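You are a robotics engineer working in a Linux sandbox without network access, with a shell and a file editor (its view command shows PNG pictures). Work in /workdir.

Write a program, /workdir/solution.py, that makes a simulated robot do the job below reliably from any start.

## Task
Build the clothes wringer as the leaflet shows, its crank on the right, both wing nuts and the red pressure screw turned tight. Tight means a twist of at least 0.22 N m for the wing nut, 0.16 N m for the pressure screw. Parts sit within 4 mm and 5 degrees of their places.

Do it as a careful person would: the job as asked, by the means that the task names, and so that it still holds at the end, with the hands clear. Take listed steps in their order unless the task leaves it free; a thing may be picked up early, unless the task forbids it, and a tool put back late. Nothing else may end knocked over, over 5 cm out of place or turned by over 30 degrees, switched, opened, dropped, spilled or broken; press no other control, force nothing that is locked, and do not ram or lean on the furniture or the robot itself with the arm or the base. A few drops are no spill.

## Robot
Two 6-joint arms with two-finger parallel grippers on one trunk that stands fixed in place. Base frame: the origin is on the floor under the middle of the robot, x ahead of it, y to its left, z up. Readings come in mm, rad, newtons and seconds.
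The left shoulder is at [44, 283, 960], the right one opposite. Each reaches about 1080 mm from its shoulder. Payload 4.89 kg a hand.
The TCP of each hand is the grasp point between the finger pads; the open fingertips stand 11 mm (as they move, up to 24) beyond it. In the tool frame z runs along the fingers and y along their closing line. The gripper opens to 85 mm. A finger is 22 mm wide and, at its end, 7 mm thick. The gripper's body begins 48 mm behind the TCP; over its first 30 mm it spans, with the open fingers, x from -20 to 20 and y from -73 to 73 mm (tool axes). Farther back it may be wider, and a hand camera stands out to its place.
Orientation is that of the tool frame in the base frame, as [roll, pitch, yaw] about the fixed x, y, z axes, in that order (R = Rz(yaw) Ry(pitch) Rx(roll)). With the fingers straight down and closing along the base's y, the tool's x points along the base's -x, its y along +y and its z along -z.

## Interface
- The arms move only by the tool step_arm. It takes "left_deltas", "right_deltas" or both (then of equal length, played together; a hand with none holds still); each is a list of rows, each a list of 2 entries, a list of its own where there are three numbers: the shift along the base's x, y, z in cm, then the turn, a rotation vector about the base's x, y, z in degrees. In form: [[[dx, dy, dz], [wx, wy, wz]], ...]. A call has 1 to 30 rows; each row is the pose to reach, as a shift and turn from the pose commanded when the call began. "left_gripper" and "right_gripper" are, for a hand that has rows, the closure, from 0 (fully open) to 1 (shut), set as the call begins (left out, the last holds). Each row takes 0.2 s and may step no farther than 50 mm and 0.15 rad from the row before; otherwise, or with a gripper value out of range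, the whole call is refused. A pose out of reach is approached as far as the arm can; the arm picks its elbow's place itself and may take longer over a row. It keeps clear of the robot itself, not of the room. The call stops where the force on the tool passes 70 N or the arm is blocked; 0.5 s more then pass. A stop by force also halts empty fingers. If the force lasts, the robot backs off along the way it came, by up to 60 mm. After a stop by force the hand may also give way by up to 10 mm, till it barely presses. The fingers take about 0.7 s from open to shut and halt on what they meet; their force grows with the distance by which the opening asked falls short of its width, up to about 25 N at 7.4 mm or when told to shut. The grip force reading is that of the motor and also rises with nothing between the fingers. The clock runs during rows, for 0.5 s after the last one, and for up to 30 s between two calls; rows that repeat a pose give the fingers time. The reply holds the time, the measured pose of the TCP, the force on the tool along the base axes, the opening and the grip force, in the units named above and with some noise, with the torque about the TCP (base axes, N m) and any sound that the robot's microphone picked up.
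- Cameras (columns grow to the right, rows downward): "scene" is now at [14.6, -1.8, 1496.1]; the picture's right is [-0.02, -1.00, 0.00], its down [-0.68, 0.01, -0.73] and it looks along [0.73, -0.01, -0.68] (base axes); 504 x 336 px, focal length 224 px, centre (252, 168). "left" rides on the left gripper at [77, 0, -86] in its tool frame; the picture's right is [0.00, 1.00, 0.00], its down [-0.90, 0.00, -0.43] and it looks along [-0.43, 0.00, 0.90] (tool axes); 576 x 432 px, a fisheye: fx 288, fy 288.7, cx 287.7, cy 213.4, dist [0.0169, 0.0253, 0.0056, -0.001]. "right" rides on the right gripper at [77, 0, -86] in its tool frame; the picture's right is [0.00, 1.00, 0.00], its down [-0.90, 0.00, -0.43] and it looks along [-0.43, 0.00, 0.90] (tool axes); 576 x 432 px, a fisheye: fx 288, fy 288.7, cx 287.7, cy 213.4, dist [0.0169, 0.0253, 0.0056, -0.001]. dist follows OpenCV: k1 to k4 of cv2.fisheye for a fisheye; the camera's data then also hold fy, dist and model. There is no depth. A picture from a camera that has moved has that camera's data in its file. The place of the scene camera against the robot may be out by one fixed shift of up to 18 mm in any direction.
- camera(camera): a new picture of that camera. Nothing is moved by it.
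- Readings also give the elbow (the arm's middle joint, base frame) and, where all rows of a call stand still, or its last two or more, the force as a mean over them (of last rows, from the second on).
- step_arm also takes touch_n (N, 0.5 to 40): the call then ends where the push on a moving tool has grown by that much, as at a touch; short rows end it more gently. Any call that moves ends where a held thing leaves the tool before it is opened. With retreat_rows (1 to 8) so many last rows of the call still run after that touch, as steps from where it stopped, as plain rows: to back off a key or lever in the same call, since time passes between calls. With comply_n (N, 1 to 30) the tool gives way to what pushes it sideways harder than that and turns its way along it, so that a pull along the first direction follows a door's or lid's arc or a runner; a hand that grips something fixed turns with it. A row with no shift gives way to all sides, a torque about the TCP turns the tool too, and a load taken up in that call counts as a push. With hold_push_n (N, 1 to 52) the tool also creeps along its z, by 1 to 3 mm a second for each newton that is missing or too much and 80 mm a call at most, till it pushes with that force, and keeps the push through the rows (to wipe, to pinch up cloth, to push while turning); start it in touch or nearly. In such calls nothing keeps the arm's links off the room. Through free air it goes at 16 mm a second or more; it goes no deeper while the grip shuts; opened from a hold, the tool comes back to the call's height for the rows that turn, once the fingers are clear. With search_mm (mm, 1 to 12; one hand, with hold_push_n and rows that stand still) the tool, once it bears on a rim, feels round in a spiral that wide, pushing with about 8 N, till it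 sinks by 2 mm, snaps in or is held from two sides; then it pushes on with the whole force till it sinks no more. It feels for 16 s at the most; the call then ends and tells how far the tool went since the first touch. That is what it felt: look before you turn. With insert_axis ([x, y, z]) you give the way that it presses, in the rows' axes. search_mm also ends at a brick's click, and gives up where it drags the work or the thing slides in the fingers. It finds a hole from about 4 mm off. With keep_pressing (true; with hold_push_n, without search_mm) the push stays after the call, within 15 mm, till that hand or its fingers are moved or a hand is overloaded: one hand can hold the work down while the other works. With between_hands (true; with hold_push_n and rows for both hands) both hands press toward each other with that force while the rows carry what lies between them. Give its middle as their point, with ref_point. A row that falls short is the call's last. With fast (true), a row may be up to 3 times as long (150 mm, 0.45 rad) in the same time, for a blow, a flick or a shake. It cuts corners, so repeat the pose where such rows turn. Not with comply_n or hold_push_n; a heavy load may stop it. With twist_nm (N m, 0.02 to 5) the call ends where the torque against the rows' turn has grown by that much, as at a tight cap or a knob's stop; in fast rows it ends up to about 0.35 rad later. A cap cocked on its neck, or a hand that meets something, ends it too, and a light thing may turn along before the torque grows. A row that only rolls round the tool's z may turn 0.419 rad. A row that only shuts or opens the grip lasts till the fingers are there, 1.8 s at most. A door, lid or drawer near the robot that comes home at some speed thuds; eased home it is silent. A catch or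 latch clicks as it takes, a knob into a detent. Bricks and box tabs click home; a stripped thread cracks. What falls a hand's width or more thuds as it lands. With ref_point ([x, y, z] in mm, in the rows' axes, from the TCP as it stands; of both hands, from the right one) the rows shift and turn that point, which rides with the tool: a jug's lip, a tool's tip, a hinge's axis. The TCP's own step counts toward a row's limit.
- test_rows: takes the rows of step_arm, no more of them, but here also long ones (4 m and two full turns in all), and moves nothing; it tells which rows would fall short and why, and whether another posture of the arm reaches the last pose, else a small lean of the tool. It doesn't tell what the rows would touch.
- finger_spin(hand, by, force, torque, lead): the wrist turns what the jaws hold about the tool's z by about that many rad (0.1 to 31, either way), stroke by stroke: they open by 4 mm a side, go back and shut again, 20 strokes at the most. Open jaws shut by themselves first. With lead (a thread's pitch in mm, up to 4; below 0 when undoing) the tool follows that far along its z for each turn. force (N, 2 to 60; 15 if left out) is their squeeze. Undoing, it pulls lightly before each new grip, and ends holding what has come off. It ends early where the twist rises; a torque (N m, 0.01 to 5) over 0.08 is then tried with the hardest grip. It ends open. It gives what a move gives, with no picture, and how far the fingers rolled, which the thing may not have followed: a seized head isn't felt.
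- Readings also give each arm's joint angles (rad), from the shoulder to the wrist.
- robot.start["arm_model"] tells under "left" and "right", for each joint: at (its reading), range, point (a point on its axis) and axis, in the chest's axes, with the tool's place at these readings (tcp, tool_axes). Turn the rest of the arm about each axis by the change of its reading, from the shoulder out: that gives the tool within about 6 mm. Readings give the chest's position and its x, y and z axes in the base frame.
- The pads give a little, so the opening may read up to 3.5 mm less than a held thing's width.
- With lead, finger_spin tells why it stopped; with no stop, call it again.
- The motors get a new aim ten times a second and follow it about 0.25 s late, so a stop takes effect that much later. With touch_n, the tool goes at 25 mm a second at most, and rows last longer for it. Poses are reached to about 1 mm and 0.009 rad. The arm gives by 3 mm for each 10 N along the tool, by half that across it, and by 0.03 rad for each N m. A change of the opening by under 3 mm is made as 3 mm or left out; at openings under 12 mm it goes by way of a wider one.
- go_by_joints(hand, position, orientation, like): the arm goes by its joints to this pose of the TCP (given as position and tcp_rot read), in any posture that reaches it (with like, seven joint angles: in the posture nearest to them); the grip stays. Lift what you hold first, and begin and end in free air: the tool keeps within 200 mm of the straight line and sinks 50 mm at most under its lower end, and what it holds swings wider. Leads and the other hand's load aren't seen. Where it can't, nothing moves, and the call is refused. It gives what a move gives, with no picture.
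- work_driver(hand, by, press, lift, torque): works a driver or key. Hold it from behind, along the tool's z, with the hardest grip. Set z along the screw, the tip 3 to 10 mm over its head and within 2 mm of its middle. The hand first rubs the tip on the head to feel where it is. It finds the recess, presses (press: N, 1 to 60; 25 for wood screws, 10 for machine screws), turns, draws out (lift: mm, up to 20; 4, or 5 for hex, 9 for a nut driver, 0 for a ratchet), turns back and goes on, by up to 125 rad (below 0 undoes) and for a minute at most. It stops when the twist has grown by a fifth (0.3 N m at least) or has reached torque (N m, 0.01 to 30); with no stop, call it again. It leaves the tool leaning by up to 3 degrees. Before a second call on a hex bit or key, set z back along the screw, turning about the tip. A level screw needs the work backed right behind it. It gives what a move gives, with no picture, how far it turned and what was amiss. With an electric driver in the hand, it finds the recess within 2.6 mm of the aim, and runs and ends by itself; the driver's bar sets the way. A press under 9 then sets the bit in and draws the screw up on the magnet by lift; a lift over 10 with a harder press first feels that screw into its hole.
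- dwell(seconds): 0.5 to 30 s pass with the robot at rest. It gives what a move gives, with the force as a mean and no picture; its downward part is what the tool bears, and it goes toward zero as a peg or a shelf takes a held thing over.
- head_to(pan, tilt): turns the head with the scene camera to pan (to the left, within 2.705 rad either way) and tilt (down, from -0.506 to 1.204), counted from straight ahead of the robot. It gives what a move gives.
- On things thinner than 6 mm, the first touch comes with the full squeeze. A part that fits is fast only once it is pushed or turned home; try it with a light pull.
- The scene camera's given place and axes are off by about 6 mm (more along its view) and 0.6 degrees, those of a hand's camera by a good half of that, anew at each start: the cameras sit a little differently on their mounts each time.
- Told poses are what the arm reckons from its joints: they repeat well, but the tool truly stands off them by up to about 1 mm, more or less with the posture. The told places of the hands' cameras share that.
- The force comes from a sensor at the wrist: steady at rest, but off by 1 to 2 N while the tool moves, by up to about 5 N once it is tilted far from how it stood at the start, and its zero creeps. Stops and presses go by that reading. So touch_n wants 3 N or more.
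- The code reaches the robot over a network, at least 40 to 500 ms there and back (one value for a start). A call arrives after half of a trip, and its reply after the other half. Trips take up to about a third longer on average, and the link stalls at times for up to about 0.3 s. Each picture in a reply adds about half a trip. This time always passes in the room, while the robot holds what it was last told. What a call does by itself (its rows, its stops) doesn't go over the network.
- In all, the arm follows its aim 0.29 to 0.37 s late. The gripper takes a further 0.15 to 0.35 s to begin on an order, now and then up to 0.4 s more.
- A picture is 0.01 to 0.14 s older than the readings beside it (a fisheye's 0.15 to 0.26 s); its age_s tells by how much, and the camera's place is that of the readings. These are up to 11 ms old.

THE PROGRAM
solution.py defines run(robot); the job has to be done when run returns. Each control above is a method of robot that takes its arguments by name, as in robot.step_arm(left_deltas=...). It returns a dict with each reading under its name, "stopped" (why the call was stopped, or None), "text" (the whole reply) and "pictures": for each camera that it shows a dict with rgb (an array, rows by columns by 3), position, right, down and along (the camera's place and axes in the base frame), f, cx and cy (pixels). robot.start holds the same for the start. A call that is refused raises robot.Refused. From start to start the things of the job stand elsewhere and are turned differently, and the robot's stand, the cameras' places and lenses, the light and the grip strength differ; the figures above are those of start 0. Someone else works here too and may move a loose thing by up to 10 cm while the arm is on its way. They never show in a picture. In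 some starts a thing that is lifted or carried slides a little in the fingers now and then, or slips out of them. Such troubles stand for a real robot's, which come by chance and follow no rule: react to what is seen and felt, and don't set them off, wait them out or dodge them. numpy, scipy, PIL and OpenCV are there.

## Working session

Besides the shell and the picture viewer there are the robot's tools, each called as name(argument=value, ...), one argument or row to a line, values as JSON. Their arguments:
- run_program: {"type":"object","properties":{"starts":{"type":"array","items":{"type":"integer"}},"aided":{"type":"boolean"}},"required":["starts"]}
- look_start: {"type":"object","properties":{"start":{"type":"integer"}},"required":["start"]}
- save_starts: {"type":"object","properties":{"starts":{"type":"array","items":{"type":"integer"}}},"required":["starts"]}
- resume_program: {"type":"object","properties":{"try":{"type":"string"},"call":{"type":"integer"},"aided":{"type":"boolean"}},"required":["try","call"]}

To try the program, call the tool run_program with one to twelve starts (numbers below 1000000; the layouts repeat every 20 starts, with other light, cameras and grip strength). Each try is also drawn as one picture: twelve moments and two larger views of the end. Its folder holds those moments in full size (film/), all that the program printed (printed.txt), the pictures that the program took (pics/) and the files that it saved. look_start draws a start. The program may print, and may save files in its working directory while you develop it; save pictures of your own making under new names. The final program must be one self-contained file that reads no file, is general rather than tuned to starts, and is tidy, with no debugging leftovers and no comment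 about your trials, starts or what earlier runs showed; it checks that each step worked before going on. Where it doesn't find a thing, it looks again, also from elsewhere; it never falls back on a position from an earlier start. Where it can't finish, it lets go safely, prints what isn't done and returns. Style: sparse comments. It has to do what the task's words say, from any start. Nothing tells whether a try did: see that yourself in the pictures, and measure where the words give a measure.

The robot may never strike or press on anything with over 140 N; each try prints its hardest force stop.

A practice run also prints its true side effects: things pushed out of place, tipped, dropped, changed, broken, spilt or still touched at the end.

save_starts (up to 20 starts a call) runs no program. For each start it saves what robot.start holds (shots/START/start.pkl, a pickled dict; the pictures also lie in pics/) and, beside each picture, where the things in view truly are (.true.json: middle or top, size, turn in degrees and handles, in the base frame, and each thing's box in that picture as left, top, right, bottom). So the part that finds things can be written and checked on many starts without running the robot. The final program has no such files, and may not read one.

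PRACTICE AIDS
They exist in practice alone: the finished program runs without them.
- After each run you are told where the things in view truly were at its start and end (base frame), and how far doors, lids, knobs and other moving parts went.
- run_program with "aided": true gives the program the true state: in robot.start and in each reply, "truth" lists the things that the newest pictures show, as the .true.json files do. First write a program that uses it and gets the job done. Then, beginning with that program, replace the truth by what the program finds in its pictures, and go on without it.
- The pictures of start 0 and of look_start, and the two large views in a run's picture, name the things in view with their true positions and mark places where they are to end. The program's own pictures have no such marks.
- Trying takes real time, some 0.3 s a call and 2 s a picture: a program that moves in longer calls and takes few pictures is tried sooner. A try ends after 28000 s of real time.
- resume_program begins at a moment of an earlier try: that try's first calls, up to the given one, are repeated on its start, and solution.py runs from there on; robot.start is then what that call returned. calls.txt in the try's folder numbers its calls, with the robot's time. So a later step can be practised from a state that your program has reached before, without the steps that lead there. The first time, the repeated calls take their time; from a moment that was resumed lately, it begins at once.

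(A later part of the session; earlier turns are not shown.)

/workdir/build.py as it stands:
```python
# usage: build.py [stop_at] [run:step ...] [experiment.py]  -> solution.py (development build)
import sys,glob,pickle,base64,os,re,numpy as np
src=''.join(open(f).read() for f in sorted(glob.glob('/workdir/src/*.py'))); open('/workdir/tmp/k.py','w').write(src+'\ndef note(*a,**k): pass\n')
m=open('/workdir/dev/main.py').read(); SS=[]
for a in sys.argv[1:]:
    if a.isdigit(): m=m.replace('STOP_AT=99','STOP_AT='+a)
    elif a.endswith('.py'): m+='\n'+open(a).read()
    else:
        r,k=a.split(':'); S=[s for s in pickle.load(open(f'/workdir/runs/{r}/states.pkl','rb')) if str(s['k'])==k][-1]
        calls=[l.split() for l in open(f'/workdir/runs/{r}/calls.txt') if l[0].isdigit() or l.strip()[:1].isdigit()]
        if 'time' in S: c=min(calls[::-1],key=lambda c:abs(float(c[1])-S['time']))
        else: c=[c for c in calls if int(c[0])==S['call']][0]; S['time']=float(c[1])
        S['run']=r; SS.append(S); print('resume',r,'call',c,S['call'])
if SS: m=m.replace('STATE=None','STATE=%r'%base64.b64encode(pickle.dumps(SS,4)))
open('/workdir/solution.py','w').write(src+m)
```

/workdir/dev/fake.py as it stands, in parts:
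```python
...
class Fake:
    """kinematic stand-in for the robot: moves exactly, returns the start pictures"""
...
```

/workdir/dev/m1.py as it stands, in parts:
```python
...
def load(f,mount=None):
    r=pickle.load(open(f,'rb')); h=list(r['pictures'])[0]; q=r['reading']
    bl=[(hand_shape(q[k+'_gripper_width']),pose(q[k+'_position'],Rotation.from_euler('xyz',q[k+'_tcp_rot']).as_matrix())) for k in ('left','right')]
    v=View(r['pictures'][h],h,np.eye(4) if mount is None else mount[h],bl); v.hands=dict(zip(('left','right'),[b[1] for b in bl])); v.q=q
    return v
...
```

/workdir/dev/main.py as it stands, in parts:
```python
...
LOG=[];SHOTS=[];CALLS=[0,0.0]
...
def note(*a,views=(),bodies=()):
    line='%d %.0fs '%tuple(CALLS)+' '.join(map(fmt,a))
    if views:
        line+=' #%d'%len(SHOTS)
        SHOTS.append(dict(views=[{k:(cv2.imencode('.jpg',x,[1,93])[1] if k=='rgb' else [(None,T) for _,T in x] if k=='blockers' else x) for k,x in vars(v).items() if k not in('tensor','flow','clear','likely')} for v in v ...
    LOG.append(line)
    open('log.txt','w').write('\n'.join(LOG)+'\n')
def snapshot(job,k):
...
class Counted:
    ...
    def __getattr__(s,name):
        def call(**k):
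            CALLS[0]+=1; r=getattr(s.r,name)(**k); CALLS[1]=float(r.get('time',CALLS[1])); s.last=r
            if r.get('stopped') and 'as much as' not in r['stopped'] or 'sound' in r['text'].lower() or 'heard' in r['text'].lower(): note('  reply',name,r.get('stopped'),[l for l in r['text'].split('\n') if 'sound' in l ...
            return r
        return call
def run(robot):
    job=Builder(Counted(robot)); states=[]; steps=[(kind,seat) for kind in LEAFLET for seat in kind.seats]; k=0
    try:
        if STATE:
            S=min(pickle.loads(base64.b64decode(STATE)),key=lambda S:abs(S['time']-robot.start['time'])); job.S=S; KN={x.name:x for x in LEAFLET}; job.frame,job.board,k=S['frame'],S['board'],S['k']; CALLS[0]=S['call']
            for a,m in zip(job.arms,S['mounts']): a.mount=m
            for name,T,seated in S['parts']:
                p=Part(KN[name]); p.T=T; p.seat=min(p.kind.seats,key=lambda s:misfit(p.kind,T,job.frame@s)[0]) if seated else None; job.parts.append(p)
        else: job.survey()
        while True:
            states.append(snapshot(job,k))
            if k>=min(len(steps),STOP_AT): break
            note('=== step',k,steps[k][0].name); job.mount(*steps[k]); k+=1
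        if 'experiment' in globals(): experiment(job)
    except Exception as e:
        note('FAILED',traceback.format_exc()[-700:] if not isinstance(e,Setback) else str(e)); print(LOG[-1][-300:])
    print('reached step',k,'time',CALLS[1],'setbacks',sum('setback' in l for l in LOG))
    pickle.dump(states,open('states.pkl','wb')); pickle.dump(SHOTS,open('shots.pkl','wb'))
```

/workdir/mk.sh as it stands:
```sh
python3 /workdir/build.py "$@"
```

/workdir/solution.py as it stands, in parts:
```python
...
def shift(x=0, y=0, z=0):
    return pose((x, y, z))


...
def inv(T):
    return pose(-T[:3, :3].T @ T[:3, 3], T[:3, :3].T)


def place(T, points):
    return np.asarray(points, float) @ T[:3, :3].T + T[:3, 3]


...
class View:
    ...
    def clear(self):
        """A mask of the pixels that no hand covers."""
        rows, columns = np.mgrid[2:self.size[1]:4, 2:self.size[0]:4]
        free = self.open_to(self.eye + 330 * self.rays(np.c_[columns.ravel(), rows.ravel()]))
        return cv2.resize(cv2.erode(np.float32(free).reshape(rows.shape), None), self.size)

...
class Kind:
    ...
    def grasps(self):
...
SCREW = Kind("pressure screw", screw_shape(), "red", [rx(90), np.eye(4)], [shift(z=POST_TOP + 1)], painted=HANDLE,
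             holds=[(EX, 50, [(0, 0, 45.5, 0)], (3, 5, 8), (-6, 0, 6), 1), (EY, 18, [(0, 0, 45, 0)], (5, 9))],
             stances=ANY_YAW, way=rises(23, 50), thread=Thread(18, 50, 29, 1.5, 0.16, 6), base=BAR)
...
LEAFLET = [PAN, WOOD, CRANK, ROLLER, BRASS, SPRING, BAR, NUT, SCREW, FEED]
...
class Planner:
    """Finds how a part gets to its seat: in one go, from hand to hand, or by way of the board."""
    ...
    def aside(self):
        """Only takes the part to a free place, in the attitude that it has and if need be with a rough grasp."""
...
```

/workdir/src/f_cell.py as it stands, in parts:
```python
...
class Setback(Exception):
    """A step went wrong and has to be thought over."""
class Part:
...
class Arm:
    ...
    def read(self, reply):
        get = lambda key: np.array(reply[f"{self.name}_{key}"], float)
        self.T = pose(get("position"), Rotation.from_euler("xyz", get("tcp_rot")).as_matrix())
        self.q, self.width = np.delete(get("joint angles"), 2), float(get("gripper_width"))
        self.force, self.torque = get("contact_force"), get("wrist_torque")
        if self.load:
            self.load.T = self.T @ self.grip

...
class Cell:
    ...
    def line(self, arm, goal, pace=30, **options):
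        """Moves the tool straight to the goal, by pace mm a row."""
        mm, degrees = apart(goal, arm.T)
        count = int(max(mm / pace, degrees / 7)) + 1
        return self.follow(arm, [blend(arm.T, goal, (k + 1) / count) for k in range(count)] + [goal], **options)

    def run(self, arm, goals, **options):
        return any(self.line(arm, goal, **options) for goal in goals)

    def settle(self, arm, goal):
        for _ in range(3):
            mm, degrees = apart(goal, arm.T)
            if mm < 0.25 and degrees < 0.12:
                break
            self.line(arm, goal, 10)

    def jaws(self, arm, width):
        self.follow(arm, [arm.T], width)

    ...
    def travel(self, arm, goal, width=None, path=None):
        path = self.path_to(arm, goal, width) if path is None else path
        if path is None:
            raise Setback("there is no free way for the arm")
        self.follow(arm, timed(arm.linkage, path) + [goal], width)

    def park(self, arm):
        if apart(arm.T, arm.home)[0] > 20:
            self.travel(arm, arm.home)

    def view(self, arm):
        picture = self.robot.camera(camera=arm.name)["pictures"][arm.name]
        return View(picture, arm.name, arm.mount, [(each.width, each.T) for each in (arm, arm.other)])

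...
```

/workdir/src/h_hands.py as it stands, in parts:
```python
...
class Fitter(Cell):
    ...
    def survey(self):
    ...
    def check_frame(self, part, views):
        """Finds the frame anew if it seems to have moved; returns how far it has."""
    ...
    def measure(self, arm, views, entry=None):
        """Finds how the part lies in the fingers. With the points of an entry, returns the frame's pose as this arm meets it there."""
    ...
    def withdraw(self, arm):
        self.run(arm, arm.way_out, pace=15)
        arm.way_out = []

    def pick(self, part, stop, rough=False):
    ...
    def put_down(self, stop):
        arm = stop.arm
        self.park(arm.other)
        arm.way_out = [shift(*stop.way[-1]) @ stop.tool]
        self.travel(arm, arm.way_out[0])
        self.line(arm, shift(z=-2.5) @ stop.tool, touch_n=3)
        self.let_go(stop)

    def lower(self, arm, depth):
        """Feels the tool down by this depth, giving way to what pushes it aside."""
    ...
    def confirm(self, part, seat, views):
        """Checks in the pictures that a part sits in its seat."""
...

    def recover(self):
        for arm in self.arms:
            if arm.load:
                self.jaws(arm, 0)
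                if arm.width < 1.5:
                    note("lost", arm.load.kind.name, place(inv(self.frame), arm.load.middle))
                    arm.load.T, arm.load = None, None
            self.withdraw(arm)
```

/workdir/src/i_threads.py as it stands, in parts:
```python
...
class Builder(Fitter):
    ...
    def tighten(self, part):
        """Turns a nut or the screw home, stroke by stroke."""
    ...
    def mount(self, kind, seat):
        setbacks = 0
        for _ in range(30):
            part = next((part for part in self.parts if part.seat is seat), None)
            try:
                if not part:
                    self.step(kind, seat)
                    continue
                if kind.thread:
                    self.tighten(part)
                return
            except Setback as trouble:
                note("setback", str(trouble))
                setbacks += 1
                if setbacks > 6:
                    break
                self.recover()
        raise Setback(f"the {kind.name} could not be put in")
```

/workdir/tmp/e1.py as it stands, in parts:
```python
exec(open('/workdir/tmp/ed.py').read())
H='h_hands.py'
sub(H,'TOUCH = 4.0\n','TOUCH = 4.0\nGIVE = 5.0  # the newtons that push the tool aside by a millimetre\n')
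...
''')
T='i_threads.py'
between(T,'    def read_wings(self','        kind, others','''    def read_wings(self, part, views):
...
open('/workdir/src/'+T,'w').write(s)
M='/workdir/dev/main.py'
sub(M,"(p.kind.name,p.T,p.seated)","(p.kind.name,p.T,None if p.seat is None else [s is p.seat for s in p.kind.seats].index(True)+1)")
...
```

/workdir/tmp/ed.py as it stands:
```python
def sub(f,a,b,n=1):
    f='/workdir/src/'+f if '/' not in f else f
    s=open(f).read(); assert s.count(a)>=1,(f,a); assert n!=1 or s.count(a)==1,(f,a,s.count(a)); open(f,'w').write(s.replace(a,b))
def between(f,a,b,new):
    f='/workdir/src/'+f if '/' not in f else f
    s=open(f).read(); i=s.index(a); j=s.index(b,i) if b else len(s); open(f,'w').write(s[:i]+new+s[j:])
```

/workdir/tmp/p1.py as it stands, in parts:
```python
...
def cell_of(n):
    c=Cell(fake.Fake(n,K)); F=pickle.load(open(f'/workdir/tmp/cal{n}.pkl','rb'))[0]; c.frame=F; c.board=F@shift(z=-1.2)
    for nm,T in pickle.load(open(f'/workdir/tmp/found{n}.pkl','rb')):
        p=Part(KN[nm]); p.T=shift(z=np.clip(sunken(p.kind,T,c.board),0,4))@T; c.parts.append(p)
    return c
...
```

```bash
cd /workdir; cat > src/j_run.py <<'E'


def run(robot):
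    builder, steps = Builder(robot), [(kind, seat) for kind in LEAFLET for seat in kind.seats]
    try:
        builder.survey()
        while steps:
            builder.mount(*steps[0])
            del steps[0]
        print("The wringer is built, with both wing nuts and the pressure screw tight.")
    except Setback as trouble:
        print(f"Stopped: {trouble}. Not done: {', '.join(kind.name for kind, _ in steps)}.")
    builder.stand_back()
E
cat > tmp/e2.py <<'E'
exec(open('/workdir/tmp/ed.py').read())
s=open('/workdir/src/i_threads.py').read()+'''
    def stand_back(self):
        """Puts down what a hand still holds, and takes both hands clear."""
        for _ in range(3):
            try:
                self.recover()
                for arm in self.arms:
                    if arm.load:
                        plan = Planner(self, arm.load).aside()
                        if plan is None:
                            raise Setback(f"there is no place for the {arm.load.kind.name}")
                        self.put_down(plan.then)
                for arm in self.arms:
                    self.park(arm)
                return
            except Setback as trouble:
                print(f"The hands are not clear yet: {trouble}.")
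'''
open('/workdir/src/i_threads.py','w').write(s)
sub('i_threads.py','''            try:
                if not part:
''','''            try:
                self.recover()
                if not part:
''')
sub('i_threads.py','''                    break
                self.recover()
''','''                    break
''')
sub('h_hands.py','''    def recover(self):
        for arm in self.arms:
            if arm.load:
                self.jaws(arm, 0)
                if arm.width < 1.5:
                    note("lost", arm.load.kind.name, place(inv(self.frame), arm.load.middle))
                    arm.load.T, arm.load = None, None
            self.withdraw(arm)
''','''    def recover(self):
        """Notices a part that has left the fingers, and takes the hands back from where a setback left them."""
        for arm in self.arms:
            if arm.load:
                self.jaws(arm, 0)
                if arm.width < 1.5:
                    note("lost", arm.load.kind.name, place(inv(self.frame), arm.load.middle))
                    arm.load.T, arm.load = None, None
            self.withdraw(arm)
''')
sub('h_hands.py','''        self.run(arm, arm.way_out, pace=15)
        arm.way_out = []
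''','''        while arm.way_out:
            self.line(arm, arm.way_out.pop(0), 15)
''')
between('f_cell.py','    def run(self, arm','    def settle','')
M='/workdir/dev/main.py'
sub(M,"            return r\n","            for t in r.get('truth') or []: TRUTH.setdefault(t['name'],{}); TRUTH[t['name']]={k:v for k,v in TRUTH[t['name']].items() if k[0]==CALLS[0]}; TRUTH[t['name']][CALLS[0],tuple(t['centre'])]=t.get('yaw')\n            return r\n")
sub(M,"LOG=[];","TRUTH={};NOW=[None];LOG=[];")
sub(M,"    LOG.append(line)\n","    if a[0] in('setback','stock','wings'): line+=' T'+' '.join('%d:(%.0f %.0f %.0f)/%s'%(k[0],*place(inv(NOW[1].board),k[1]),v) for n,d in TRUTH.items() if NOW[0] and NOW[0].split()[-1] in n and (NOW[0][:4] in n or 'bearing' not in n) for k,v in d.items())\n    LOG.append(line)\n")
sub(M,"note('=== step',k,steps[k][0].name);","note('=== step',k,steps[k][0].name); NOW[:]=steps[k][0].name,job;")
sub(M,"    print('reached step'","    try: job.stand_back()\n    except Exception: note('FAILED back',traceback.format_exc()[-500:])\n    print('reached step'")
E
python3 tmp/e2.py; ./mk.sh; cat > tmp/t5.py <<'E'
from p1 import *
import solution as S
for n in (15,):
    class F(fake.Fake):
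        def step_arm(s,**a):
            if a.get('fast'): a={k:([r for r in v for _ in (0,)] if 0 else v) for k,v in a.items()}; ap=S.apart; S.apart=lambda A,B:(0,0)
            r=fake.Fake.step_arm(s,**a)
            if a.get('fast'): S.apart=ap
            for h in('left','right'): r[h+'_gripper_width']=max(r[h+'_gripper_width'],15); r[h+'_wrist_torque']=[0,0,0.0 if r[h+'_gripper_width']>16 else s.t/500]
            return r
    c0=cell_of(n); c=S.Builder(S.Counted(F(n,S))); c.frame,c.board=c0.frame,c0.board; S.NOW[:]='wing nut',c
    for kind in S.LEAFLET:
        for seat in kind.seats:
            p=S.Part(kind); p.T=c.frame@seat; p.seat=seat; c.parts.append(p)
    c.parts.pop()
    for a in c.arms: c.park(a)
    c.read_wings=lambda *a:8; c.refind_frame=lambda:0
    c.tighten(c.parts[9]); print(len(S.LOG),*S.LOG[:8],*S.LOG[-4:],sep='\n')
    c.lower(c.arms[0],114); print(*S.LOG[-4:],sep='\n')
    p=c.parts[11]; arm=c.arms[0]; c.travel(arm,S.shift(600,100,1000)@S.DOWN); arm.load=p; arm.grip=S.inv(S.SCREW.grasps[0].T); p.seat=None; c.jaws(arm,0)
    v=[c.view(arm)]; c.refind_frame=lambda:1; print(c.check_frame(p,v)); c.measure(arm,v,S.place(p.T,p.shape.points)); c.confirm(p,S.SCREW.seats[0],v); c.stand_back(); print(*S.LOG[-4:],sep='\n')
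E
cd tmp; python3 t5.py 2>&1 | cut -c1-160
```

```text
49
2 0s swing 0.79 left 15.00 (-97.5 180.0)
9 0s   shut 15.00 (0.0 0.0 0.0) 0.04
10 0s   turn False 30 (0.0 0.0 0.0) 0.04 24.97 (772.2 150.5)
11 0s   turn False 67.58 (0.0 0.0 0.0) 0.05 24.59 (772.2 150.5)
14 0s   shut 15.00 (0.0 0.0 0.0) 0.06
15 0s   turn False 30 (0.0 0.0 0.0) 0.06 24.97 (772.2 150.5)
16 0s   turn False 150.00 (0.0 0.0 0.0) 0.07 24.14 (772.2 150.5)
19 0s   shut 15.00 (0.0 0.0 0.0) 0.09
63 0s   turn False 5 (0.0 0.0 0.0) 0.29 24.80 (772.2 150.5)
64 0s   turn False 5 (0.0 0.0 0.0) 0.30 24.78 (772.2 150.5)
65 0s   turn False 5 (0.0 0.0 0.0) 0.30 24.75 (772.2 150.5)
66 0s   turn False 5 (0.0 0.0 0.0) 0.30 24.72 (772.2 150.5)
66 0s   turn False 5 (0.0 0.0 0.0) 0.30 24.72 (772.2 150.5)
74 0s   leg False (0.0 0.0 79.0) (0.0 0.0 0.0)
75 0s   leg False (0.0 0.0 44.0) (0.0 0.0 0.0)
76 0s   leg False (0.0 0.0 0.0) (0.0 0.0 0.0)
0
76 0s   leg False (0.0 0.0 0.0) (0.0 0.0 0.0)
79 0s frame 0.00 0.00 (0.0 0.0 0.0 0.0 0.0 0.0)
79 0s measure 0.20 132.98 (14.4 -1.5 12.3 -2.4 -12.5 -0.0) (1.0 0.2 1.0) 0.00 0.00 (0.0 0.0 0.0 0.0 0.0 0.0) #0
79 0s confirm 0.00 0.00 (0.0 0.0) (-0.0 0.0 0.0 -0.0 0.0 -0.0) #1
```

```bash
cd /workdir
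./mk.sh
```

```text
(no output)
```

run_program(
  starts=[20,21,22,23,24,26,27,28,30,31,32,33],
  aided=true,
)

```text
start 20: the program ran to its end; ended at 2418 s after 902 calls; force stops 0; side effects: none; picture: runs/021_start20/film.png
truly, at the start (base frame, mm): wringer frame middle [827.0, -9.0, 855.0], turned -90.0 degrees; drip pan middle [759.0, 397.0, 753.0], turned 0.0 degrees; wooden bearing middle [870.0, 250.0, 760.0], turned -57.0 degrees; brass bearing middle [614.0, -161.0, 763.0], turned -123.0 degrees; wooden bearing middle [723.0, 9.0, 760.0], turned 97.0 degrees; brass bearing middle [588.0, 15.0, 758.0], turned -113.0 degrees; crank roller middle [771.0, -241.0, 771.0], turned 0.0 degrees; plain roller middle [689.0, 299.0, 768.0], turned 172.0 degrees; leaf spring middle [737.0, -284.0, 761.0], turned 0.0 degrees; top bar middle [683.0, 188.0, 766.0], turned -7.0 degrees; feed board middle [801.0, -359.0, 766.0], turned -4.0 degrees; wing nut middle [658.0, 53.0, 755.0], turned -17.0 degrees; wing nut middle [640.0, -62.0, 755.0], turned 125.0 degrees; pressure screw middle [691.0, -149.0, 758.0], turned -145.0 degrees; wringer parts board middle [767.0, -9.0, 764.0], turned -90.0 degrees; red mailer left inner wall middle [740.0, -508.0, 741.0], turned to 0.0 degrees (shut 90.0, open 0.0)
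truly, at the end (base frame, mm): wringer frame middle [828.0, -8.0, 855.0], turned -90.0 degrees; drip pan middle [828.0, -8.0, 778.0], turned 90.0 degrees; wooden bearing middle [829.0, -119.0, 830.0], turned -90.0 degrees; brass bearing middle [828.0, -118.0, 882.0], turned -90.0 degrees; wooden bearing middle [829.0, 101.0, 830.0], turned 90.0 degrees; brass bearing middle [829.0, 101.0, 882.0], turned -90.0 degrees; crank roller middle [824.0, -39.0, 809.0], turned -90.0 degrees; plain roller middle [828.0, -9.0, 873.0], turned -90.0 degrees; leaf spring middle [828.0, -9.0, 908.0], turned 90.0 degrees; top bar middle [829.0, -8.0, 939.0], turned 90.0 degrees; feed board middle [782.0, -7.0, 855.0], turned -90.0 degrees; wing nut middle [814.0, 102.0, 959.0], turned 31.0 degrees; wing nut middle [843.0, -118.0, 959.0], turned 105.0 degrees; pressure screw middle [829.0, -8.0, 948.0], turned 74.0 degrees; red mailer left front ear middle [655.0, -591.0, 741.0], turned to -0.0 degrees (shut 90.0, open 0.0); red mailer left inner wall middle [740.0, -508.0, 741.0], turned to 0.0 degrees (shut 90.0, open 0.0)
truly, parts that move: red mailer left inner wall turns from 90 (shut) to 0 (open) degrees: 0 at the start, 0 to 0 on the way, 0 at the end; red mailer left front ear turns from 90 (shut) to 0 (open) degrees: -0 at the start, -0 to -0 on the way, -0 at the end; red mailer left outer wall turns from 90 (shut) to 0 (open) degrees: -0 at the start, -0 to -0 on the way, -0 at the end; red mailer left wall top turns from 90 (shut) to 0 (open) degrees: 0 at the start, 0 to 0 on the way, 0 at the end
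reached step 13 time 2417.5 setbacks 1

start 21: the program did not end by itself; ended at 61 s after 26 calls; force stops 0; side effects: none; picture: runs/021_start21/film.png
truly, at the start (base frame, mm): wringer frame middle [932.0, 14.0, 855.0], turned -89.0 degrees; drip pan middle [756.0, 376.0, 756.0], turned -175.0 degrees; wooden bearing middle [810.0, 151.0, 760.0], turned 9.0 degrees; brass bearing middle [806.0, -94.0, 763.0], turned 85.0 degrees; wooden bearing middle [832.0, 27.0, 760.0], turned 168.0 degrees; brass bearing middle [679.0, -25.0, 753.0], turned -165.0 degrees; crank roller middle [879.0, -219.0, 771.0], turned 1.0 degrees; plain roller middle [844.0, 287.0, 771.0], turned 1.0 degrees; leaf spring middle [845.0, -262.0, 761.0], turned 1.0 degrees; top bar middle [839.0, 208.0, 766.0], turned 1.0 degrees; feed board middle [846.0, -337.0, 766.0], turned 1.0 degrees; wing nut middle [722.0, 92.0, 755.0], turned 112.0 degrees; wing nut middle [783.0, -37.0, 755.0], turned 84.0 degrees; pressure screw middle [728.0, -140.0, 758.0], turned 18.0 degrees; red mailer left inner wall middle [840.0, -458.0, 741.0], turned to 0.0 degrees (shut 90.0, open 0.0); red mailer left front ear middle [755.0, -541.0, 741.0], turned to -0.0 degrees (shut 90.0, open 0.0)
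truly, at the end (base frame, mm): wringer frame middle [932.0, 14.0, 855.0], turned -89.0 degrees; drip pan middle [756.0, 376.0, 756.0], turned -175.0 degrees; wooden bearing middle [810.0, 151.0, 760.0], turned 9.0 degrees; brass bearing middle [806.0, -94.0, 763.0], turned 85.0 degrees; wooden bearing middle [832.0, 27.0, 760.0], turned 168.0 degrees; brass bearing middle [679.0, -25.0, 753.0], turned -165.0 degrees; crank roller middle [879.0, -219.0, 771.0], turned 1.0 degrees; plain roller middle [844.0, 287.0, 771.0], turned 1.0 degrees; leaf spring middle [845.0, -262.0, 761.0], turned 1.0 degrees; top bar middle [839.0, 208.0, 766.0], turned 1.0 degrees; feed board middle [846.0, -337.0, 766.0], turned 1.0 degrees; wing nut middle [722.0, 92.0, 755.0], turned 112.0 degrees; wing nut middle [783.0, -37.0, 755.0], turned 84.0 degrees; pressure screw middle [728.0, -140.0, 758.0], turned 18.0 degrees; wringer parts board middle [872.0, 13.0, 764.0], turned -89.0 degrees
truly, parts that move: red mailer left inner wall turns from 90 (shut) to 0 (open) degrees: 0 at the start, 0 to 0 on the way, 0 at the end; red mailer left front ear turns from 90 (shut) to 0 (open) degrees: -0 at the start, -0 to -0 on the way, -0 at the end; red mailer left wall top turns from 90 (shut) to 0 (open) degrees: 0 at the start, 0 to 0 on the way, 0 at the end

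start 22: the program ran to its end; ended at 24 s after 11 calls; force stops 0; side effects: none; picture: runs/021_start22/film.png
truly, at the start (base frame, mm): wringer frame middle [785.0, 92.0, 855.0], turned -91.0 degrees; drip pan middle [706.0, 445.0, 756.0], turned -1.0 degrees; wooden bearing middle [547.0, 230.0, 755.0], turned -145.0 degrees; brass bearing middle [686.0, 138.0, 763.0], turned 167.0 degrees; wooden bearing middle [603.0, 174.0, 760.0], turned -96.0 degrees; brass bearing middle [611.0, 57.0, 763.0], turned -173.0 degrees; crank roller middle [726.0, -139.0, 771.0], turned -1.0 degrees; plain roller middle [705.0, 367.0, 771.0], turned -1.0 degrees; leaf spring middle [691.0, -182.0, 761.0], turned -1.0 degrees; top bar middle [699.0, 288.0, 766.0], turned -1.0 degrees; feed board middle [672.0, -300.0, 761.0], turned 13.0 degrees; wing nut middle [623.0, 117.0, 755.0], turned 66.0 degrees; wing nut middle [545.0, 64.0, 747.0], turned 35.0 degrees; pressure screw middle [669.0, 36.0, 758.0], turned 63.0 degrees; red mailer left inner wall middle [690.0, -408.0, 741.0], turned to 0.0 degrees (shut 90.0, open 0.0); wringer parts board middle [725.0, 93.0, 764.0], turned -91.0 degrees
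truly, at the end (base frame, mm): wringer frame middle [785.0, 92.0, 855.0], turned -91.0 degrees; drip pan middle [706.0, 445.0, 756.0], turned -1.0 degrees; wooden bearing middle [547.0, 230.0, 755.0], turned -145.0 degrees; brass bearing middle [686.0, 138.0, 763.0], turned 167.0 degrees; wooden bearing middle [603.0, 174.0, 760.0], turned -96.0 degrees; brass bearing middle [611.0, 57.0, 763.0], turned -173.0 degrees; crank roller middle [726.0, -139.0, 771.0], turned -1.0 degrees; plain roller middle [705.0, 367.0, 771.0], turned -1.0 degrees; leaf spring middle [691.0, -182.0, 761.0], turned -1.0 degrees; top bar middle [699.0, 288.0, 766.0], turned -1.0 degrees; feed board middle [672.0, -300.0, 761.0], turned 13.0 degrees; wing nut middle [623.0, 117.0, 755.0], turned 66.0 degrees; wing nut middle [545.0, 64.0, 747.0], turned 35.0 degrees; pressure screw middle [669.0, 36.0, 758.0], turned 63.0 degrees; red mailer left front ear middle [605.0, -491.0, 741.0], turned to -0.0 degrees (shut 90.0, open 0.0); red mailer left wall top middle [690.0, -443.0, 741.0], turned to 0.0 degrees (shut 90.0, open 0.0)
truly, parts that move: red mailer left inner wall turns from 90 (shut) to 0 (open) degrees: 0 at the start, 0 to 0 on the way, 0 at the end; red mailer left front ear turns from 90 (shut) to 0 (open) degrees: -0 at the start, -0 to -0 on the way, -0 at the end; red mailer left wall top turns from 90 (shut) to 0 (open) degrees: 0 at the start, 0 to 0 on the way, 0 at the end
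10 18s FAILED a pose was out of reach
reached step 0 time 24.1 setbacks 0

start 23: the simulator could not run this start; take another

start 24: the program did not end by itself; ended at 57 s after 26 calls; force stops 0; side effects: none; picture: runs/021_start24/film.png
truly, at the start (base frame, mm): wringer frame middle [947.0, -58.0, 855.0], turned -90.0 degrees; drip pan middle [861.0, 294.0, 756.0], turned 0.0 degrees; wooden bearing middle [789.0, 40.0, 760.0], turned -159.0 degrees; brass bearing middle [815.0, -213.0, 763.0], turned 0.0 degrees; wooden bearing middle [786.0, -119.0, 760.0], turned 52.0 degrees; brass bearing middle [838.0, -100.0, 763.0], turned 75.0 degrees; crank roller middle [892.0, -289.0, 771.0], turned 0.0 degrees; plain roller middle [861.0, 216.0, 771.0], turned 0.0 degrees; leaf spring middle [858.0, -333.0, 761.0], turned 0.0 degrees; top bar middle [887.0, 139.0, 766.0], turned 174.0 degrees; feed board middle [926.0, -440.0, 764.0], turned 168.0 degrees; wing nut middle [714.0, -12.0, 748.0], turned 164.0 degrees; wing nut middle [711.0, -80.0, 748.0], turned -24.0 degrees; pressure screw middle [695.0, -166.0, 749.0], turned 60.0 degrees; red mailer left inner wall middle [840.0, -558.0, 741.0], turned to 0.0 degrees (shut 90.0, open 0.0); red mailer left front ear middle [755.0, -641.0, 741.0], turned to -0.0 degrees (shut 90.0, open 0.0)
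truly, at the end (base frame, mm): wringer frame middle [947.0, -58.0, 855.0], turned -90.0 degrees; drip pan middle [861.0, 294.0, 756.0], turned 0.0 degrees; wooden bearing middle [789.0, 40.0, 760.0], turned -159.0 degrees; brass bearing middle [815.0, -213.0, 763.0], turned 0.0 degrees; wooden bearing middle [786.0, -119.0, 760.0], turned 52.0 degrees; brass bearing middle [838.0, -100.0, 763.0], turned 75.0 degrees; crank roller middle [892.0, -289.0, 771.0], turned 0.0 degrees; plain roller middle [861.0, 216.0, 771.0], turned 0.0 degrees; leaf spring middle [858.0, -333.0, 761.0], turned 0.0 degrees; top bar middle [887.0, 139.0, 766.0], turned 174.0 degrees; feed board middle [926.0, -440.0, 764.0], turned 168.0 degrees; wing nut middle [714.0, -12.0, 748.0], turned 164.0 degrees; wing nut middle [711.0, -80.0, 748.0], turned -24.0 degrees; wringer parts board middle [887.0, -58.0, 764.0], turned -90.0 degrees; leaflet middle [1181.0, -2.0, 873.0], turned -93.0 degrees
truly, parts that move: red mailer left inner wall turns from 90 (shut) to 0 (open) degrees: 0 at the start, 0 to 0 on the way, 0 at the end; red mailer left front ear turns from 90 (shut) to 0 (open) degrees: -0 at the start, -0 to -0 on the way, -0 at the end

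start 26: the program ran to its end; ended at 1596 s after 642 calls; force stops 0; side effects: wringer bar is still touched; picture: runs/021_start26/film.png
truly, at the start (base frame, mm): wringer frame middle [841.0, -11.0, 855.0], turned -89.0 degrees; drip pan middle [753.0, 373.0, 756.0], turned -20.0 degrees; wooden bearing middle [664.0, 75.0, 760.0], turned -133.0 degrees; brass bearing middle [629.0, -121.0, 763.0], turned -52.0 degrees; wooden bearing middle [700.0, 20.0, 760.0], turned 10.0 degrees; brass bearing middle [592.0, 79.0, 754.0], turned -120.0 degrees; crank roller middle [788.0, -243.0, 771.0], turned 1.0 degrees; plain roller middle [753.0, 262.0, 771.0], turned 1.0 degrees; leaf spring middle [754.0, -287.0, 761.0], turned 1.0 degrees; top bar middle [749.0, 183.0, 766.0], turned 1.0 degrees; feed board middle [755.0, -362.0, 766.0], turned 1.0 degrees; wing nut middle [610.0, 4.0, 748.0], turned 132.0 degrees; wing nut middle [734.0, -66.0, 755.0], turned -105.0 degrees; pressure screw middle [670.0, -165.0, 758.0], turned -20.0 degrees; red mailer left inner wall middle [740.0, -508.0, 741.0], turned to 0.0 degrees (shut 90.0, open 0.0); red mailer left wall top middle [740.0, -543.0, 741.0], turned to 0.0 degrees (shut 90.0, open 0.0)
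truly, at the end (base frame, mm): wringer frame middle [859.0, -42.0, 855.0], turned -95.0 degrees; drip pan middle [859.0, -42.0, 778.0], turned 85.0 degrees; wooden bearing middle [851.0, -152.0, 830.0], turned -95.0 degrees; brass bearing middle [850.0, -152.0, 882.0], turned -95.0 degrees; crank roller middle [847.0, -13.0, 858.0], turned 85.0 degrees; plain roller middle [860.0, -42.0, 873.0], turned -95.0 degrees; leaf spring middle [859.0, -42.0, 908.0], turned 85.0 degrees; top bar middle [852.0, -26.0, 997.0], turned -90.0 degrees; feed board middle [761.0, -366.0, 766.0], turned 1.0 degrees; wing nut middle [611.0, 3.0, 748.0], turned 131.0 degrees; wing nut middle [738.0, -70.0, 755.0], turned -104.0 degrees; pressure screw middle [675.0, -170.0, 758.0], turned -20.0 degrees; wringer parts board middle [785.0, -15.0, 764.0], turned -89.0 degrees; leaflet middle [1077.0, 120.0, 873.0], turned -88.0 degrees; orange t-shirt middle [1093.0, -331.0, 776.0], its own corners (two of the hem, then the upper outer ends) [[1014.0, -335.0, 745.0], [1086.0, -328.0, 745.0], [1142.0, -429.0, 745.0], [1038.0, -254.0, 745.0]], the middle of its top edge [1177.0, -354.0, 749.0], 20% lying open
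truly, parts that move: red mailer left inner wall turns from 90 (shut) to 0 (open) degrees: 0 at the start, 0 to 0 on the way, 0 at the end; red mailer left wall top turns from 90 (shut) to 0 (open) degrees: 0 at the start, 0 to 0 on the way, 0 at the end; red mailer left front ear turns from 90 (shut) to 0 (open) degrees: -0 at the start, -0 to -0 on the way, -0 at the end; red mailer left outer wall turns from 90 (shut) to 0 (open) degrees: -0 at the start, -0 to -0 on the way, -0 at the end
639 1577s FAILED the top bar could not be put in
The hands are not clear yet: there is no place for the top bar.
The hands are not clear yet: there is no place for the top bar.
The hands are not clear yet: there is no place for the top bar.
reached step 8 time 1596.0 setbacks 9

start 27: the simulator could not run this start; take another

start 28: the program did not end by itself; ended at 64 s after 26 calls; force stops 0; side effects: none; picture: runs/021_start28/film.png
truly, at the start (base frame, mm): wringer frame middle [948.0, 54.0, 855.0], turned -90.0 degrees; drip pan middle [927.0, 426.0, 756.0], turned 24.0 degrees; wooden bearing middle [760.0, 173.0, 760.0], turned -44.0 degrees; brass bearing middle [695.0, 18.0, 754.0], turned 74.0 degrees; wooden bearing middle [841.0, 151.0, 760.0], turned -19.0 degrees; brass bearing middle [691.0, 94.0, 754.0], turned -135.0 degrees; crank roller middle [893.0, -177.0, 771.0], turned 0.0 degrees; plain roller middle [863.0, 328.0, 771.0], turned 0.0 degrees; leaf spring middle [858.0, -221.0, 761.0], turned 0.0 degrees; top bar middle [858.0, 249.0, 766.0], turned 0.0 degrees; feed board middle [885.0, -304.0, 766.0], turned -168.0 degrees; wing nut middle [768.0, 74.0, 759.0], turned 0.0 degrees; wing nut middle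 [820.0, 24.0, 755.0], turned -4.0 degrees; pressure screw middle [737.0, -41.0, 758.0], turned 158.0 degrees; red mailer left inner wall middle [840.0, -458.0, 741.0], turned to 0.0 degrees (shut 90.0, open 0.0); red mailer left front ear middle [755.0, -541.0, 741.0], turned to -0.0 degrees (shut 90.0, open 0.0)
truly, at the end (base frame, mm): wringer frame middle [948.0, 54.0, 855.0], turned -90.0 degrees; drip pan middle [927.0, 426.0, 756.0], turned 24.0 degrees; wooden bearing middle [760.0, 173.0, 760.0], turned -44.0 degrees; brass bearing middle [695.0, 18.0, 754.0], turned 74.0 degrees; wooden bearing middle [841.0, 151.0, 760.0], turned -19.0 degrees; brass bearing middle [691.0, 94.0, 754.0], turned -135.0 degrees; crank roller middle [893.0, -177.0, 771.0], turned 0.0 degrees; plain roller middle [863.0, 328.0, 771.0], turned 0.0 degrees; leaf spring middle [858.0, -221.0, 761.0], turned 0.0 degrees; top bar middle [858.0, 249.0, 766.0], turned 0.0 degrees; feed board middle [885.0, -304.0, 766.0], turned -168.0 degrees; wing nut middle [768.0, 74.0, 759.0], turned 0.0 degrees; wing nut middle [820.0, 24.0, 755.0], turned -4.0 degrees; pressure screw middle [737.0, -41.0, 758.0], turned 158.0 degrees; wringer parts board middle [888.0, 54.0, 764.0], turned -90.0 degrees; leaflet middle [1193.0, 167.0, 873.0], turned -91.0 degrees
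truly, parts that move: red mailer left inner wall turns from 90 (shut) to 0 (open) degrees: 0 at the start, 0 to 0 on the way, 0 at the end; red mailer left front ear turns from 90 (shut) to 0 (open) degrees: -0 at the start, -0 to -0 on the way, -0 at the end; red mailer left wall top turns from 90 (shut) to 0 (open) degrees: 0 at the start, 0 to 0 on the way, 0 at the end

start 30: the program ran to its end; ended at 2668 s after 945 calls; force stops 0; side effects: none; picture: runs/021_start30/film.png
truly, at the start (base frame, mm): wringer frame middle [937.0, 105.0, 855.0], turned -89.0 degrees; drip pan middle [847.0, 456.0, 756.0], turned 1.0 degrees; wooden bearing middle [738.0, 241.0, 760.0], turned 38.0 degrees; brass bearing middle [791.0, 205.0, 763.0], turned 168.0 degrees; wooden bearing middle [782.0, 80.0, 760.0], turned 61.0 degrees; brass bearing middle [784.0, -46.0, 763.0], turned -34.0 degrees; crank roller middle [885.0, -127.0, 771.0], turned 1.0 degrees; plain roller middle [849.0, 378.0, 771.0], turned 1.0 degrees; leaf spring middle [851.0, -171.0, 761.0], turned 1.0 degrees; top bar middle [845.0, 299.0, 766.0], turned 1.0 degrees; feed board middle [821.0, -299.0, 761.0], turned -22.0 degrees; wing nut middle [690.0, 115.0, 747.0], turned 49.0 degrees; wing nut middle [697.0, 20.0, 746.0], turned -128.0 degrees; pressure screw middle [872.0, -53.0, 758.0], turned -177.0 degrees; wringer parts board middle [877.0, 104.0, 764.0], turned -89.0 degrees; red mailer left inner wall middle [840.0, -408.0, 741.0], turned to 0.0 degrees (shut 90.0, open 0.0)
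truly, at the end (base frame, mm): wringer frame middle [942.0, 107.0, 855.0], turned -90.0 degrees; drip pan middle [942.0, 107.0, 778.0], turned 90.0 degrees; wooden bearing middle [943.0, 217.0, 830.0], turned -90.0 degrees; brass bearing middle [942.0, 217.0, 882.0], turned 90.0 degrees; crank roller middle [938.0, 77.0, 809.0], turned -90.0 degrees; plain roller middle [943.0, 107.0, 873.0], turned 90.0 degrees; leaf spring middle [942.0, 107.0, 908.0], turned -90.0 degrees; top bar middle [943.0, 107.0, 939.0], turned -90.0 degrees; feed board middle [825.0, -300.0, 761.0], turned -22.0 degrees; wing nut middle [928.0, 217.0, 959.0], turned 33.0 degrees; wing nut middle [958.0, -3.0, 964.0], turned 159.0 degrees; pressure screw middle [878.0, -50.0, 758.0], turned -176.0 degrees; red mailer left front ear middle [755.0, -491.0, 741.0], turned to -0.0 degrees (shut 90.0, open 0.0)
truly, parts that move: red mailer left inner wall turns from 90 (shut) to 0 (open) degrees: 0 at the start, 0 to 0 on the way, 0 at the end; red mailer left front ear turns from 90 (shut) to 0 (open) degrees: -0 at the start, -0 to -0 on the way, -0 at the end; red mailer left outer wall turns from 90 (shut) to 0 (open) degrees: -0 at the start, -0 to -0 on the way, -0 at the end; red mailer left wall top turns from 90 (shut) to 0 (open) degrees: 0 at the start, 0 to 0 on the way, 0 at the end
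944 2661s FAILED the wing nut could not be put in
reached step 10 time 2667.6 setbacks 10

start 31: the program ran to its end; ended at 2655 s after 961 calls; force stops 0; side effects: none; picture: runs/021_start31/film.png
truly, at the start (base frame, mm): wringer frame middle [935.0, 40.0, 855.0], turned -90.0 degrees; drip pan middle [816.0, 403.0, 756.0], turned 173.0 degrees; wooden bearing middle [814.0, -47.0, 760.0], turned -39.0 degrees; brass bearing middle [833.0, 71.0, 763.0], turned 85.0 degrees; wooden bearing middle [717.0, 140.0, 760.0], turned 137.0 degrees; brass bearing middle [693.0, 13.0, 754.0], turned 103.0 degrees; crank roller middle [879.0, -192.0, 771.0], turned 0.0 degrees; plain roller middle [850.0, 314.0, 771.0], turned 0.0 degrees; leaf spring middle [845.0, -235.0, 761.0], turned 0.0 degrees; top bar middle [895.0, 242.0, 766.0], turned -2.0 degrees; feed board middle [861.0, -329.0, 766.0], turned 166.0 degrees; wing nut middle [721.0, 65.0, 755.0], turned 93.0 degrees; wing nut middle [750.0, -34.0, 755.0], turned 166.0 degrees; pressure screw middle [698.0, -111.0, 758.0], turned 84.0 degrees; wringer parts board middle [875.0, 40.0, 764.0], turned -90.0 degrees
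truly, at the end (base frame, mm): wringer frame middle [939.0, 39.0, 855.0], turned -90.0 degrees; drip pan middle [940.0, 39.0, 778.0], turned -90.0 degrees; crank roller middle [954.0, 9.0, 813.0], turned -90.0 degrees; plain roller middle [940.0, 41.0, 873.0], turned 90.0 degrees; leaf spring middle [941.0, 40.0, 908.0], turned 90.0 degrees; top bar middle [940.0, 40.0, 939.0], turned -90.0 degrees; feed board middle [865.0, -329.0, 766.0], turned 166.0 degrees; wing nut middle [925.0, 149.0, 959.0], turned 50.0 degrees; wing nut middle [954.0, -71.0, 963.0], turned -155.0 degrees; pressure screw middle [701.0, -111.0, 758.0], turned 83.0 degrees; red mailer left front ear middle [755.0, -541.0, 741.0], turned to -0.0 degrees (shut 90.0, open 0.0)
truly, parts that move: red mailer left front ear turns from 90 (shut) to 0 (open) degrees: -0 at the start, -0 to -0 on the way, -0 at the end; red mailer left inner wall turns from 90 (shut) to 0 (open) degrees: 0 at the start, 0 to 0 on the way, 0 at the end; red mailer left wall top turns from 90 (shut) to 0 (open) degrees: 0 at the start, 0 to 0 on the way, 0 at the end
960 2649s FAILED the wing nut could not be put in
reached step 10 time 2654.6 setbacks 12

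start 32: the program did not end by itself; ended at 1125 s after 391 calls; force stops 0; side effects: none; picture: runs/021_start32/film.png
truly, at the start (base frame, mm): wringer frame middle [835.0, 90.0, 855.0], turned -90.0 degrees; drip pan middle [750.0, 442.0, 756.0], turned 0.0 degrees; wooden bearing middle [590.0, 71.0, 751.0], turned -94.0 degrees; brass bearing middle [736.0, 133.0, 763.0], turned -172.0 degrees; wooden bearing middle [603.0, 145.0, 758.0], turned 121.0 degrees; brass bearing middle [595.0, -25.0, 758.0], turned -63.0 degrees; crank roller middle [779.0, -142.0, 771.0], turned 0.0 degrees; plain roller middle [750.0, 364.0, 771.0], turned 0.0 degrees; leaf spring middle [745.0, -185.0, 761.0], turned 0.0 degrees; top bar middle [745.0, 285.0, 766.0], turned 0.0 degrees; feed board middle [776.0, -306.0, 761.0], turned 150.0 degrees; wing nut middle [670.0, 135.0, 755.0], turned -107.0 degrees; wing nut middle [647.0, 79.0, 755.0], turned 35.0 degrees; pressure screw middle [697.0, -58.0, 758.0], turned -5.0 degrees; wringer parts board middle [775.0, 90.0, 764.0], turned -90.0 degrees
truly, at the end (base frame, mm): wringer frame middle [835.0, 90.0, 855.0], turned -90.0 degrees; drip pan middle [835.0, 90.0, 778.0], turned -90.0 degrees; wooden bearing middle [836.0, -20.0, 830.0], turned -90.0 degrees; brass bearing middle [836.0, 199.0, 882.0], turned 90.0 degrees; wooden bearing middle [836.0, 200.0, 830.0], turned -90.0 degrees; brass bearing middle [836.0, -20.0, 882.0], turned -90.0 degrees; crank roller middle [831.0, 60.0, 810.0], turned -90.0 degrees; plain roller middle [836.0, 89.0, 873.0], turned 90.0 degrees; leaf spring middle [753.0, -177.0, 759.0], turned -17.0 degrees; top bar middle [745.0, 285.0, 766.0],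 turned 0.0 degrees; feed board middle [776.0, -307.0, 761.0], turned 150.0 degrees; wing nut middle [670.0, 135.0, 755.0], turned -107.0 degrees; wing nut middle [647.0, 78.0, 755.0], turned 35.0 degrees; pressure screw middle [698.0, -58.0, 758.0], turned -5.0 degrees; wringer parts board middle [775.0, 90.0, 764.0], turned -90.0 degrees; red mailer left inner wall middle [740.0, -408.0, 741.0], turned to 0.0 degrees (shut 90.0, open 0.0)
truly, parts that move: red mailer left inner wall turns from 90 (shut) to 0 (open) degrees: 0 at the start, 0 to 0 on the way, 0 at the end; red mailer left front ear turns from 90 (shut) to 0 (open) degrees: -0 at the start, -0 to -0 on the way, -0 at the end; red mailer front wall turns from 90 (shut) to 0 (open) degrees: 0 at the start, 0 to 0 on the way, 0 at the end; red mailer left wall top turns from 90 (shut) to 0 (open) degrees: 0 at the start, 0 to 0 on the way, 0 at the end

start 33: the program ran to its end; ended at 1907 s after 836 calls; force stops 0; side effects: none; picture: runs/021_start33/film.png
truly, at the start (base frame, mm): wringer frame middle [889.0, 6.0, 855.0], turned -90.0 degrees; drip pan middle [828.0, 389.0, 756.0], turned -15.0 degrees; wooden bearing middle [729.0, 122.0, 760.0], turned -9.0 degrees; brass bearing middle [643.0, -24.0, 754.0], turned -140.0 degrees; wooden bearing middle [771.0, 25.0, 760.0], turned -130.0 degrees; brass bearing middle [768.0, -46.0, 763.0], turned -15.0 degrees; crank roller middle [832.0, -225.0, 771.0], turned 0.0 degrees; plain roller middle [806.0, 281.0, 771.0], turned 0.0 degrees; leaf spring middle [797.0, -268.0, 761.0], turned 0.0 degrees; top bar middle [800.0, 202.0, 766.0], turned 0.0 degrees; feed board middle [802.0, -384.0, 760.0], turned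 3.0 degrees; wing nut middle [703.0, 57.0, 755.0], turned 114.0 degrees; wing nut middle [698.0, -58.0, 755.0], turned -23.0 degrees; pressure screw middle [763.0, -135.0, 758.0], turned -166.0 degrees; wringer parts board middle [829.0, 7.0, 764.0], turned -90.0 degrees
truly, at the end (base frame, mm): wringer frame middle [884.0, 8.0, 855.0], turned -88.0 degrees; drip pan middle [886.0, 9.0, 778.0], turned 92.0 degrees; wooden bearing middle [890.0, -102.0, 830.0], turned -88.0 degrees; brass bearing middle [889.0, -102.0, 882.0], turned 92.0 degrees; wooden bearing middle [881.0, 118.0, 830.0], turned -88.0 degrees; brass bearing middle [881.0, 118.0, 882.0], turned 92.0 degrees; crank roller middle [881.0, -21.0, 809.0], turned -88.0 degrees; plain roller middle [884.0, 8.0, 873.0], turned -88.0 degrees; leaf spring middle [885.0, 8.0, 908.0], turned 92.0 degrees; top bar middle [885.0, 8.0, 939.0], turned 92.0 degrees; feed board middle [804.0, -391.0, 757.0], turned 0.0 degrees; wing nut middle [867.0, 118.0, 959.0], turned 77.0 degrees; wing nut middle [699.0, -58.0, 755.0], turned -23.0 degrees; pressure screw middle [764.0, -134.0, 758.0], turned -165.0 degrees; red mailer left front ear middle [705.0, -591.0, 741.0], turned to -0.0 degrees (shut 90.0, open 0.0)
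truly, parts that move: red mailer left front ear turns from 90 (shut) to 0 (open) degrees: -0 at the start, -0 to -0 on the way, -0 at the end; red mailer left inner wall turns from 90 (shut) to 0 (open) degrees: 0 at the start, 0 to 0 on the way, 0 at the end; red mailer left wall top turns from 90 (shut) to 0 (open) degrees: 0 at the start, 0 to 0 on the way, 0 at the end
834 1898s FAILED the wing nut could not be put in
reached step 9 time 1906.8 setbacks 8
```

```bash
cd /workdir; for s in 21 24 28 32 23; do ls -la --time-style=full-iso runs/021_start$s | cut -c24-100 | tail -n +4; tail -3 runs/021_start$s/printed.txt; tail -2 runs/021_start$s/calls.txt | cut -c1-150; tail -4 runs/021_start$s/log.txt | cut -c1-150; done 2>&1 | head -70; for s in 20 26 30 31 33 22; do stat -c '%y %n' runs/021_start$s/film.png; done
```

```text
nt     457 1970-01-01 00:00:00.000000000 +0000 calls.txt
nt    4096 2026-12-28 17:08:58.307429577 +0000 film
nt 1784801 1970-01-01 00:00:00.000000000 +0000 film.png
nt    4096 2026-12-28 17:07:43.054355767 +0000 pics
nt       0 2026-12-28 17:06:30.883423359 +0000 printed.txt
nt  105573 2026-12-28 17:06:30.522871368 +0000 solution.py
25 60.2 s step_arm
26 60.8 s camera
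tail: cannot open 'runs/021_start21/log.txt' for reading: No such file or directory
nt     456 1970-01-01 00:00:00.000000000 +0000 calls.txt
nt    4096 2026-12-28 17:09:10.691430099 +0000 film
nt 1652410 1970-01-01 00:00:00.000000000 +0000 film.png
nt    4096 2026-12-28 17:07:41.260780334 +0000 pics
nt       0 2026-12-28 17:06:31.027815530 +0000 printed.txt
nt  105573 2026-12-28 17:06:30.646925927 +0000 solution.py
25 56.4 s step_arm
26 56.5 s camera
tail: cannot open 'runs/021_start24/log.txt' for reading: No such file or directory
nt     457 1970-01-01 00:00:00.000000000 +0000 calls.txt
nt    4096 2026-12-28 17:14:15.511442956 +0000 film
nt 1729340 1970-01-01 00:00:00.000000000 +0000 film.png
nt    4096 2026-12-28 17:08:09.890770372 +0000 pics
nt       0 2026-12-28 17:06:59.014811967 +0000 printed.txt
nt  105573 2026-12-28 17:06:58.628503321 +0000 solution.py
25 63.6 s step_arm
26 63.9 s camera
tail: cannot open 'runs/021_start28/log.txt' for reading: No such file or directory
nt    7836 1970-01-01 00:00:00.000000000 +0000 calls.txt
nt    4096 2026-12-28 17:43:56.635518081 +0000 film
nt 1821220 1970-01-01 00:00:00.000000000 +0000 film.png
nt    7865 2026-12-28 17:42:27.498084506 +0000 log.txt
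nt   12288 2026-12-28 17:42:24.363514189 +0000 pics
nt       0 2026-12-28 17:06:58.875424539 +0000 printed.txt
nt  105573 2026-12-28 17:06:58.516307471 +0000 solution.py
390 1124.0 s step_arm
391 1124.6 s camera
350 962s lost leaf spring (-63.5 -196.9 163.1)
363 996s stock (0.2) T363:(-82 -267 10)/-17.0
377 1060s stock (0.1) T377:(-82 -267 10)/-17.0
391 1124s stock (0.1) T391:(-82 -267 10)/-17.0
nt   4096 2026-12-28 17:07:40.188315497 +0000 .link
nt   4096 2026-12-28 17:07:40.187357706 +0000 pics
nt      0 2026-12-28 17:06:30.566023979 +0000 printed.txt
nt 105573 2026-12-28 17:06:30.127743246 +0000 solution.py
tail: cannot open 'runs/021_start23/calls.txt' for reading: No such file or directory
tail: cannot open 'runs/021_start23/log.txt' for reading: No such file or directory
1970-01-01 00:00:00.000000000 +0000 runs/021_start20/film.png
1970-01-01 00:00:00.000000000 +0000 runs/021_start26/film.png
1970-01-01 00:00:00.000000000 +0000 runs/021_start30/film.png
1970-01-01 00:00:00.000000000 +0000 runs/021_start31/film.png
1970-01-01 00:00:00.000000000 +0000 runs/021_start33/film.png
1970-01-01 00:00:00.000000000 +0000 runs/021_start22/film.png
```

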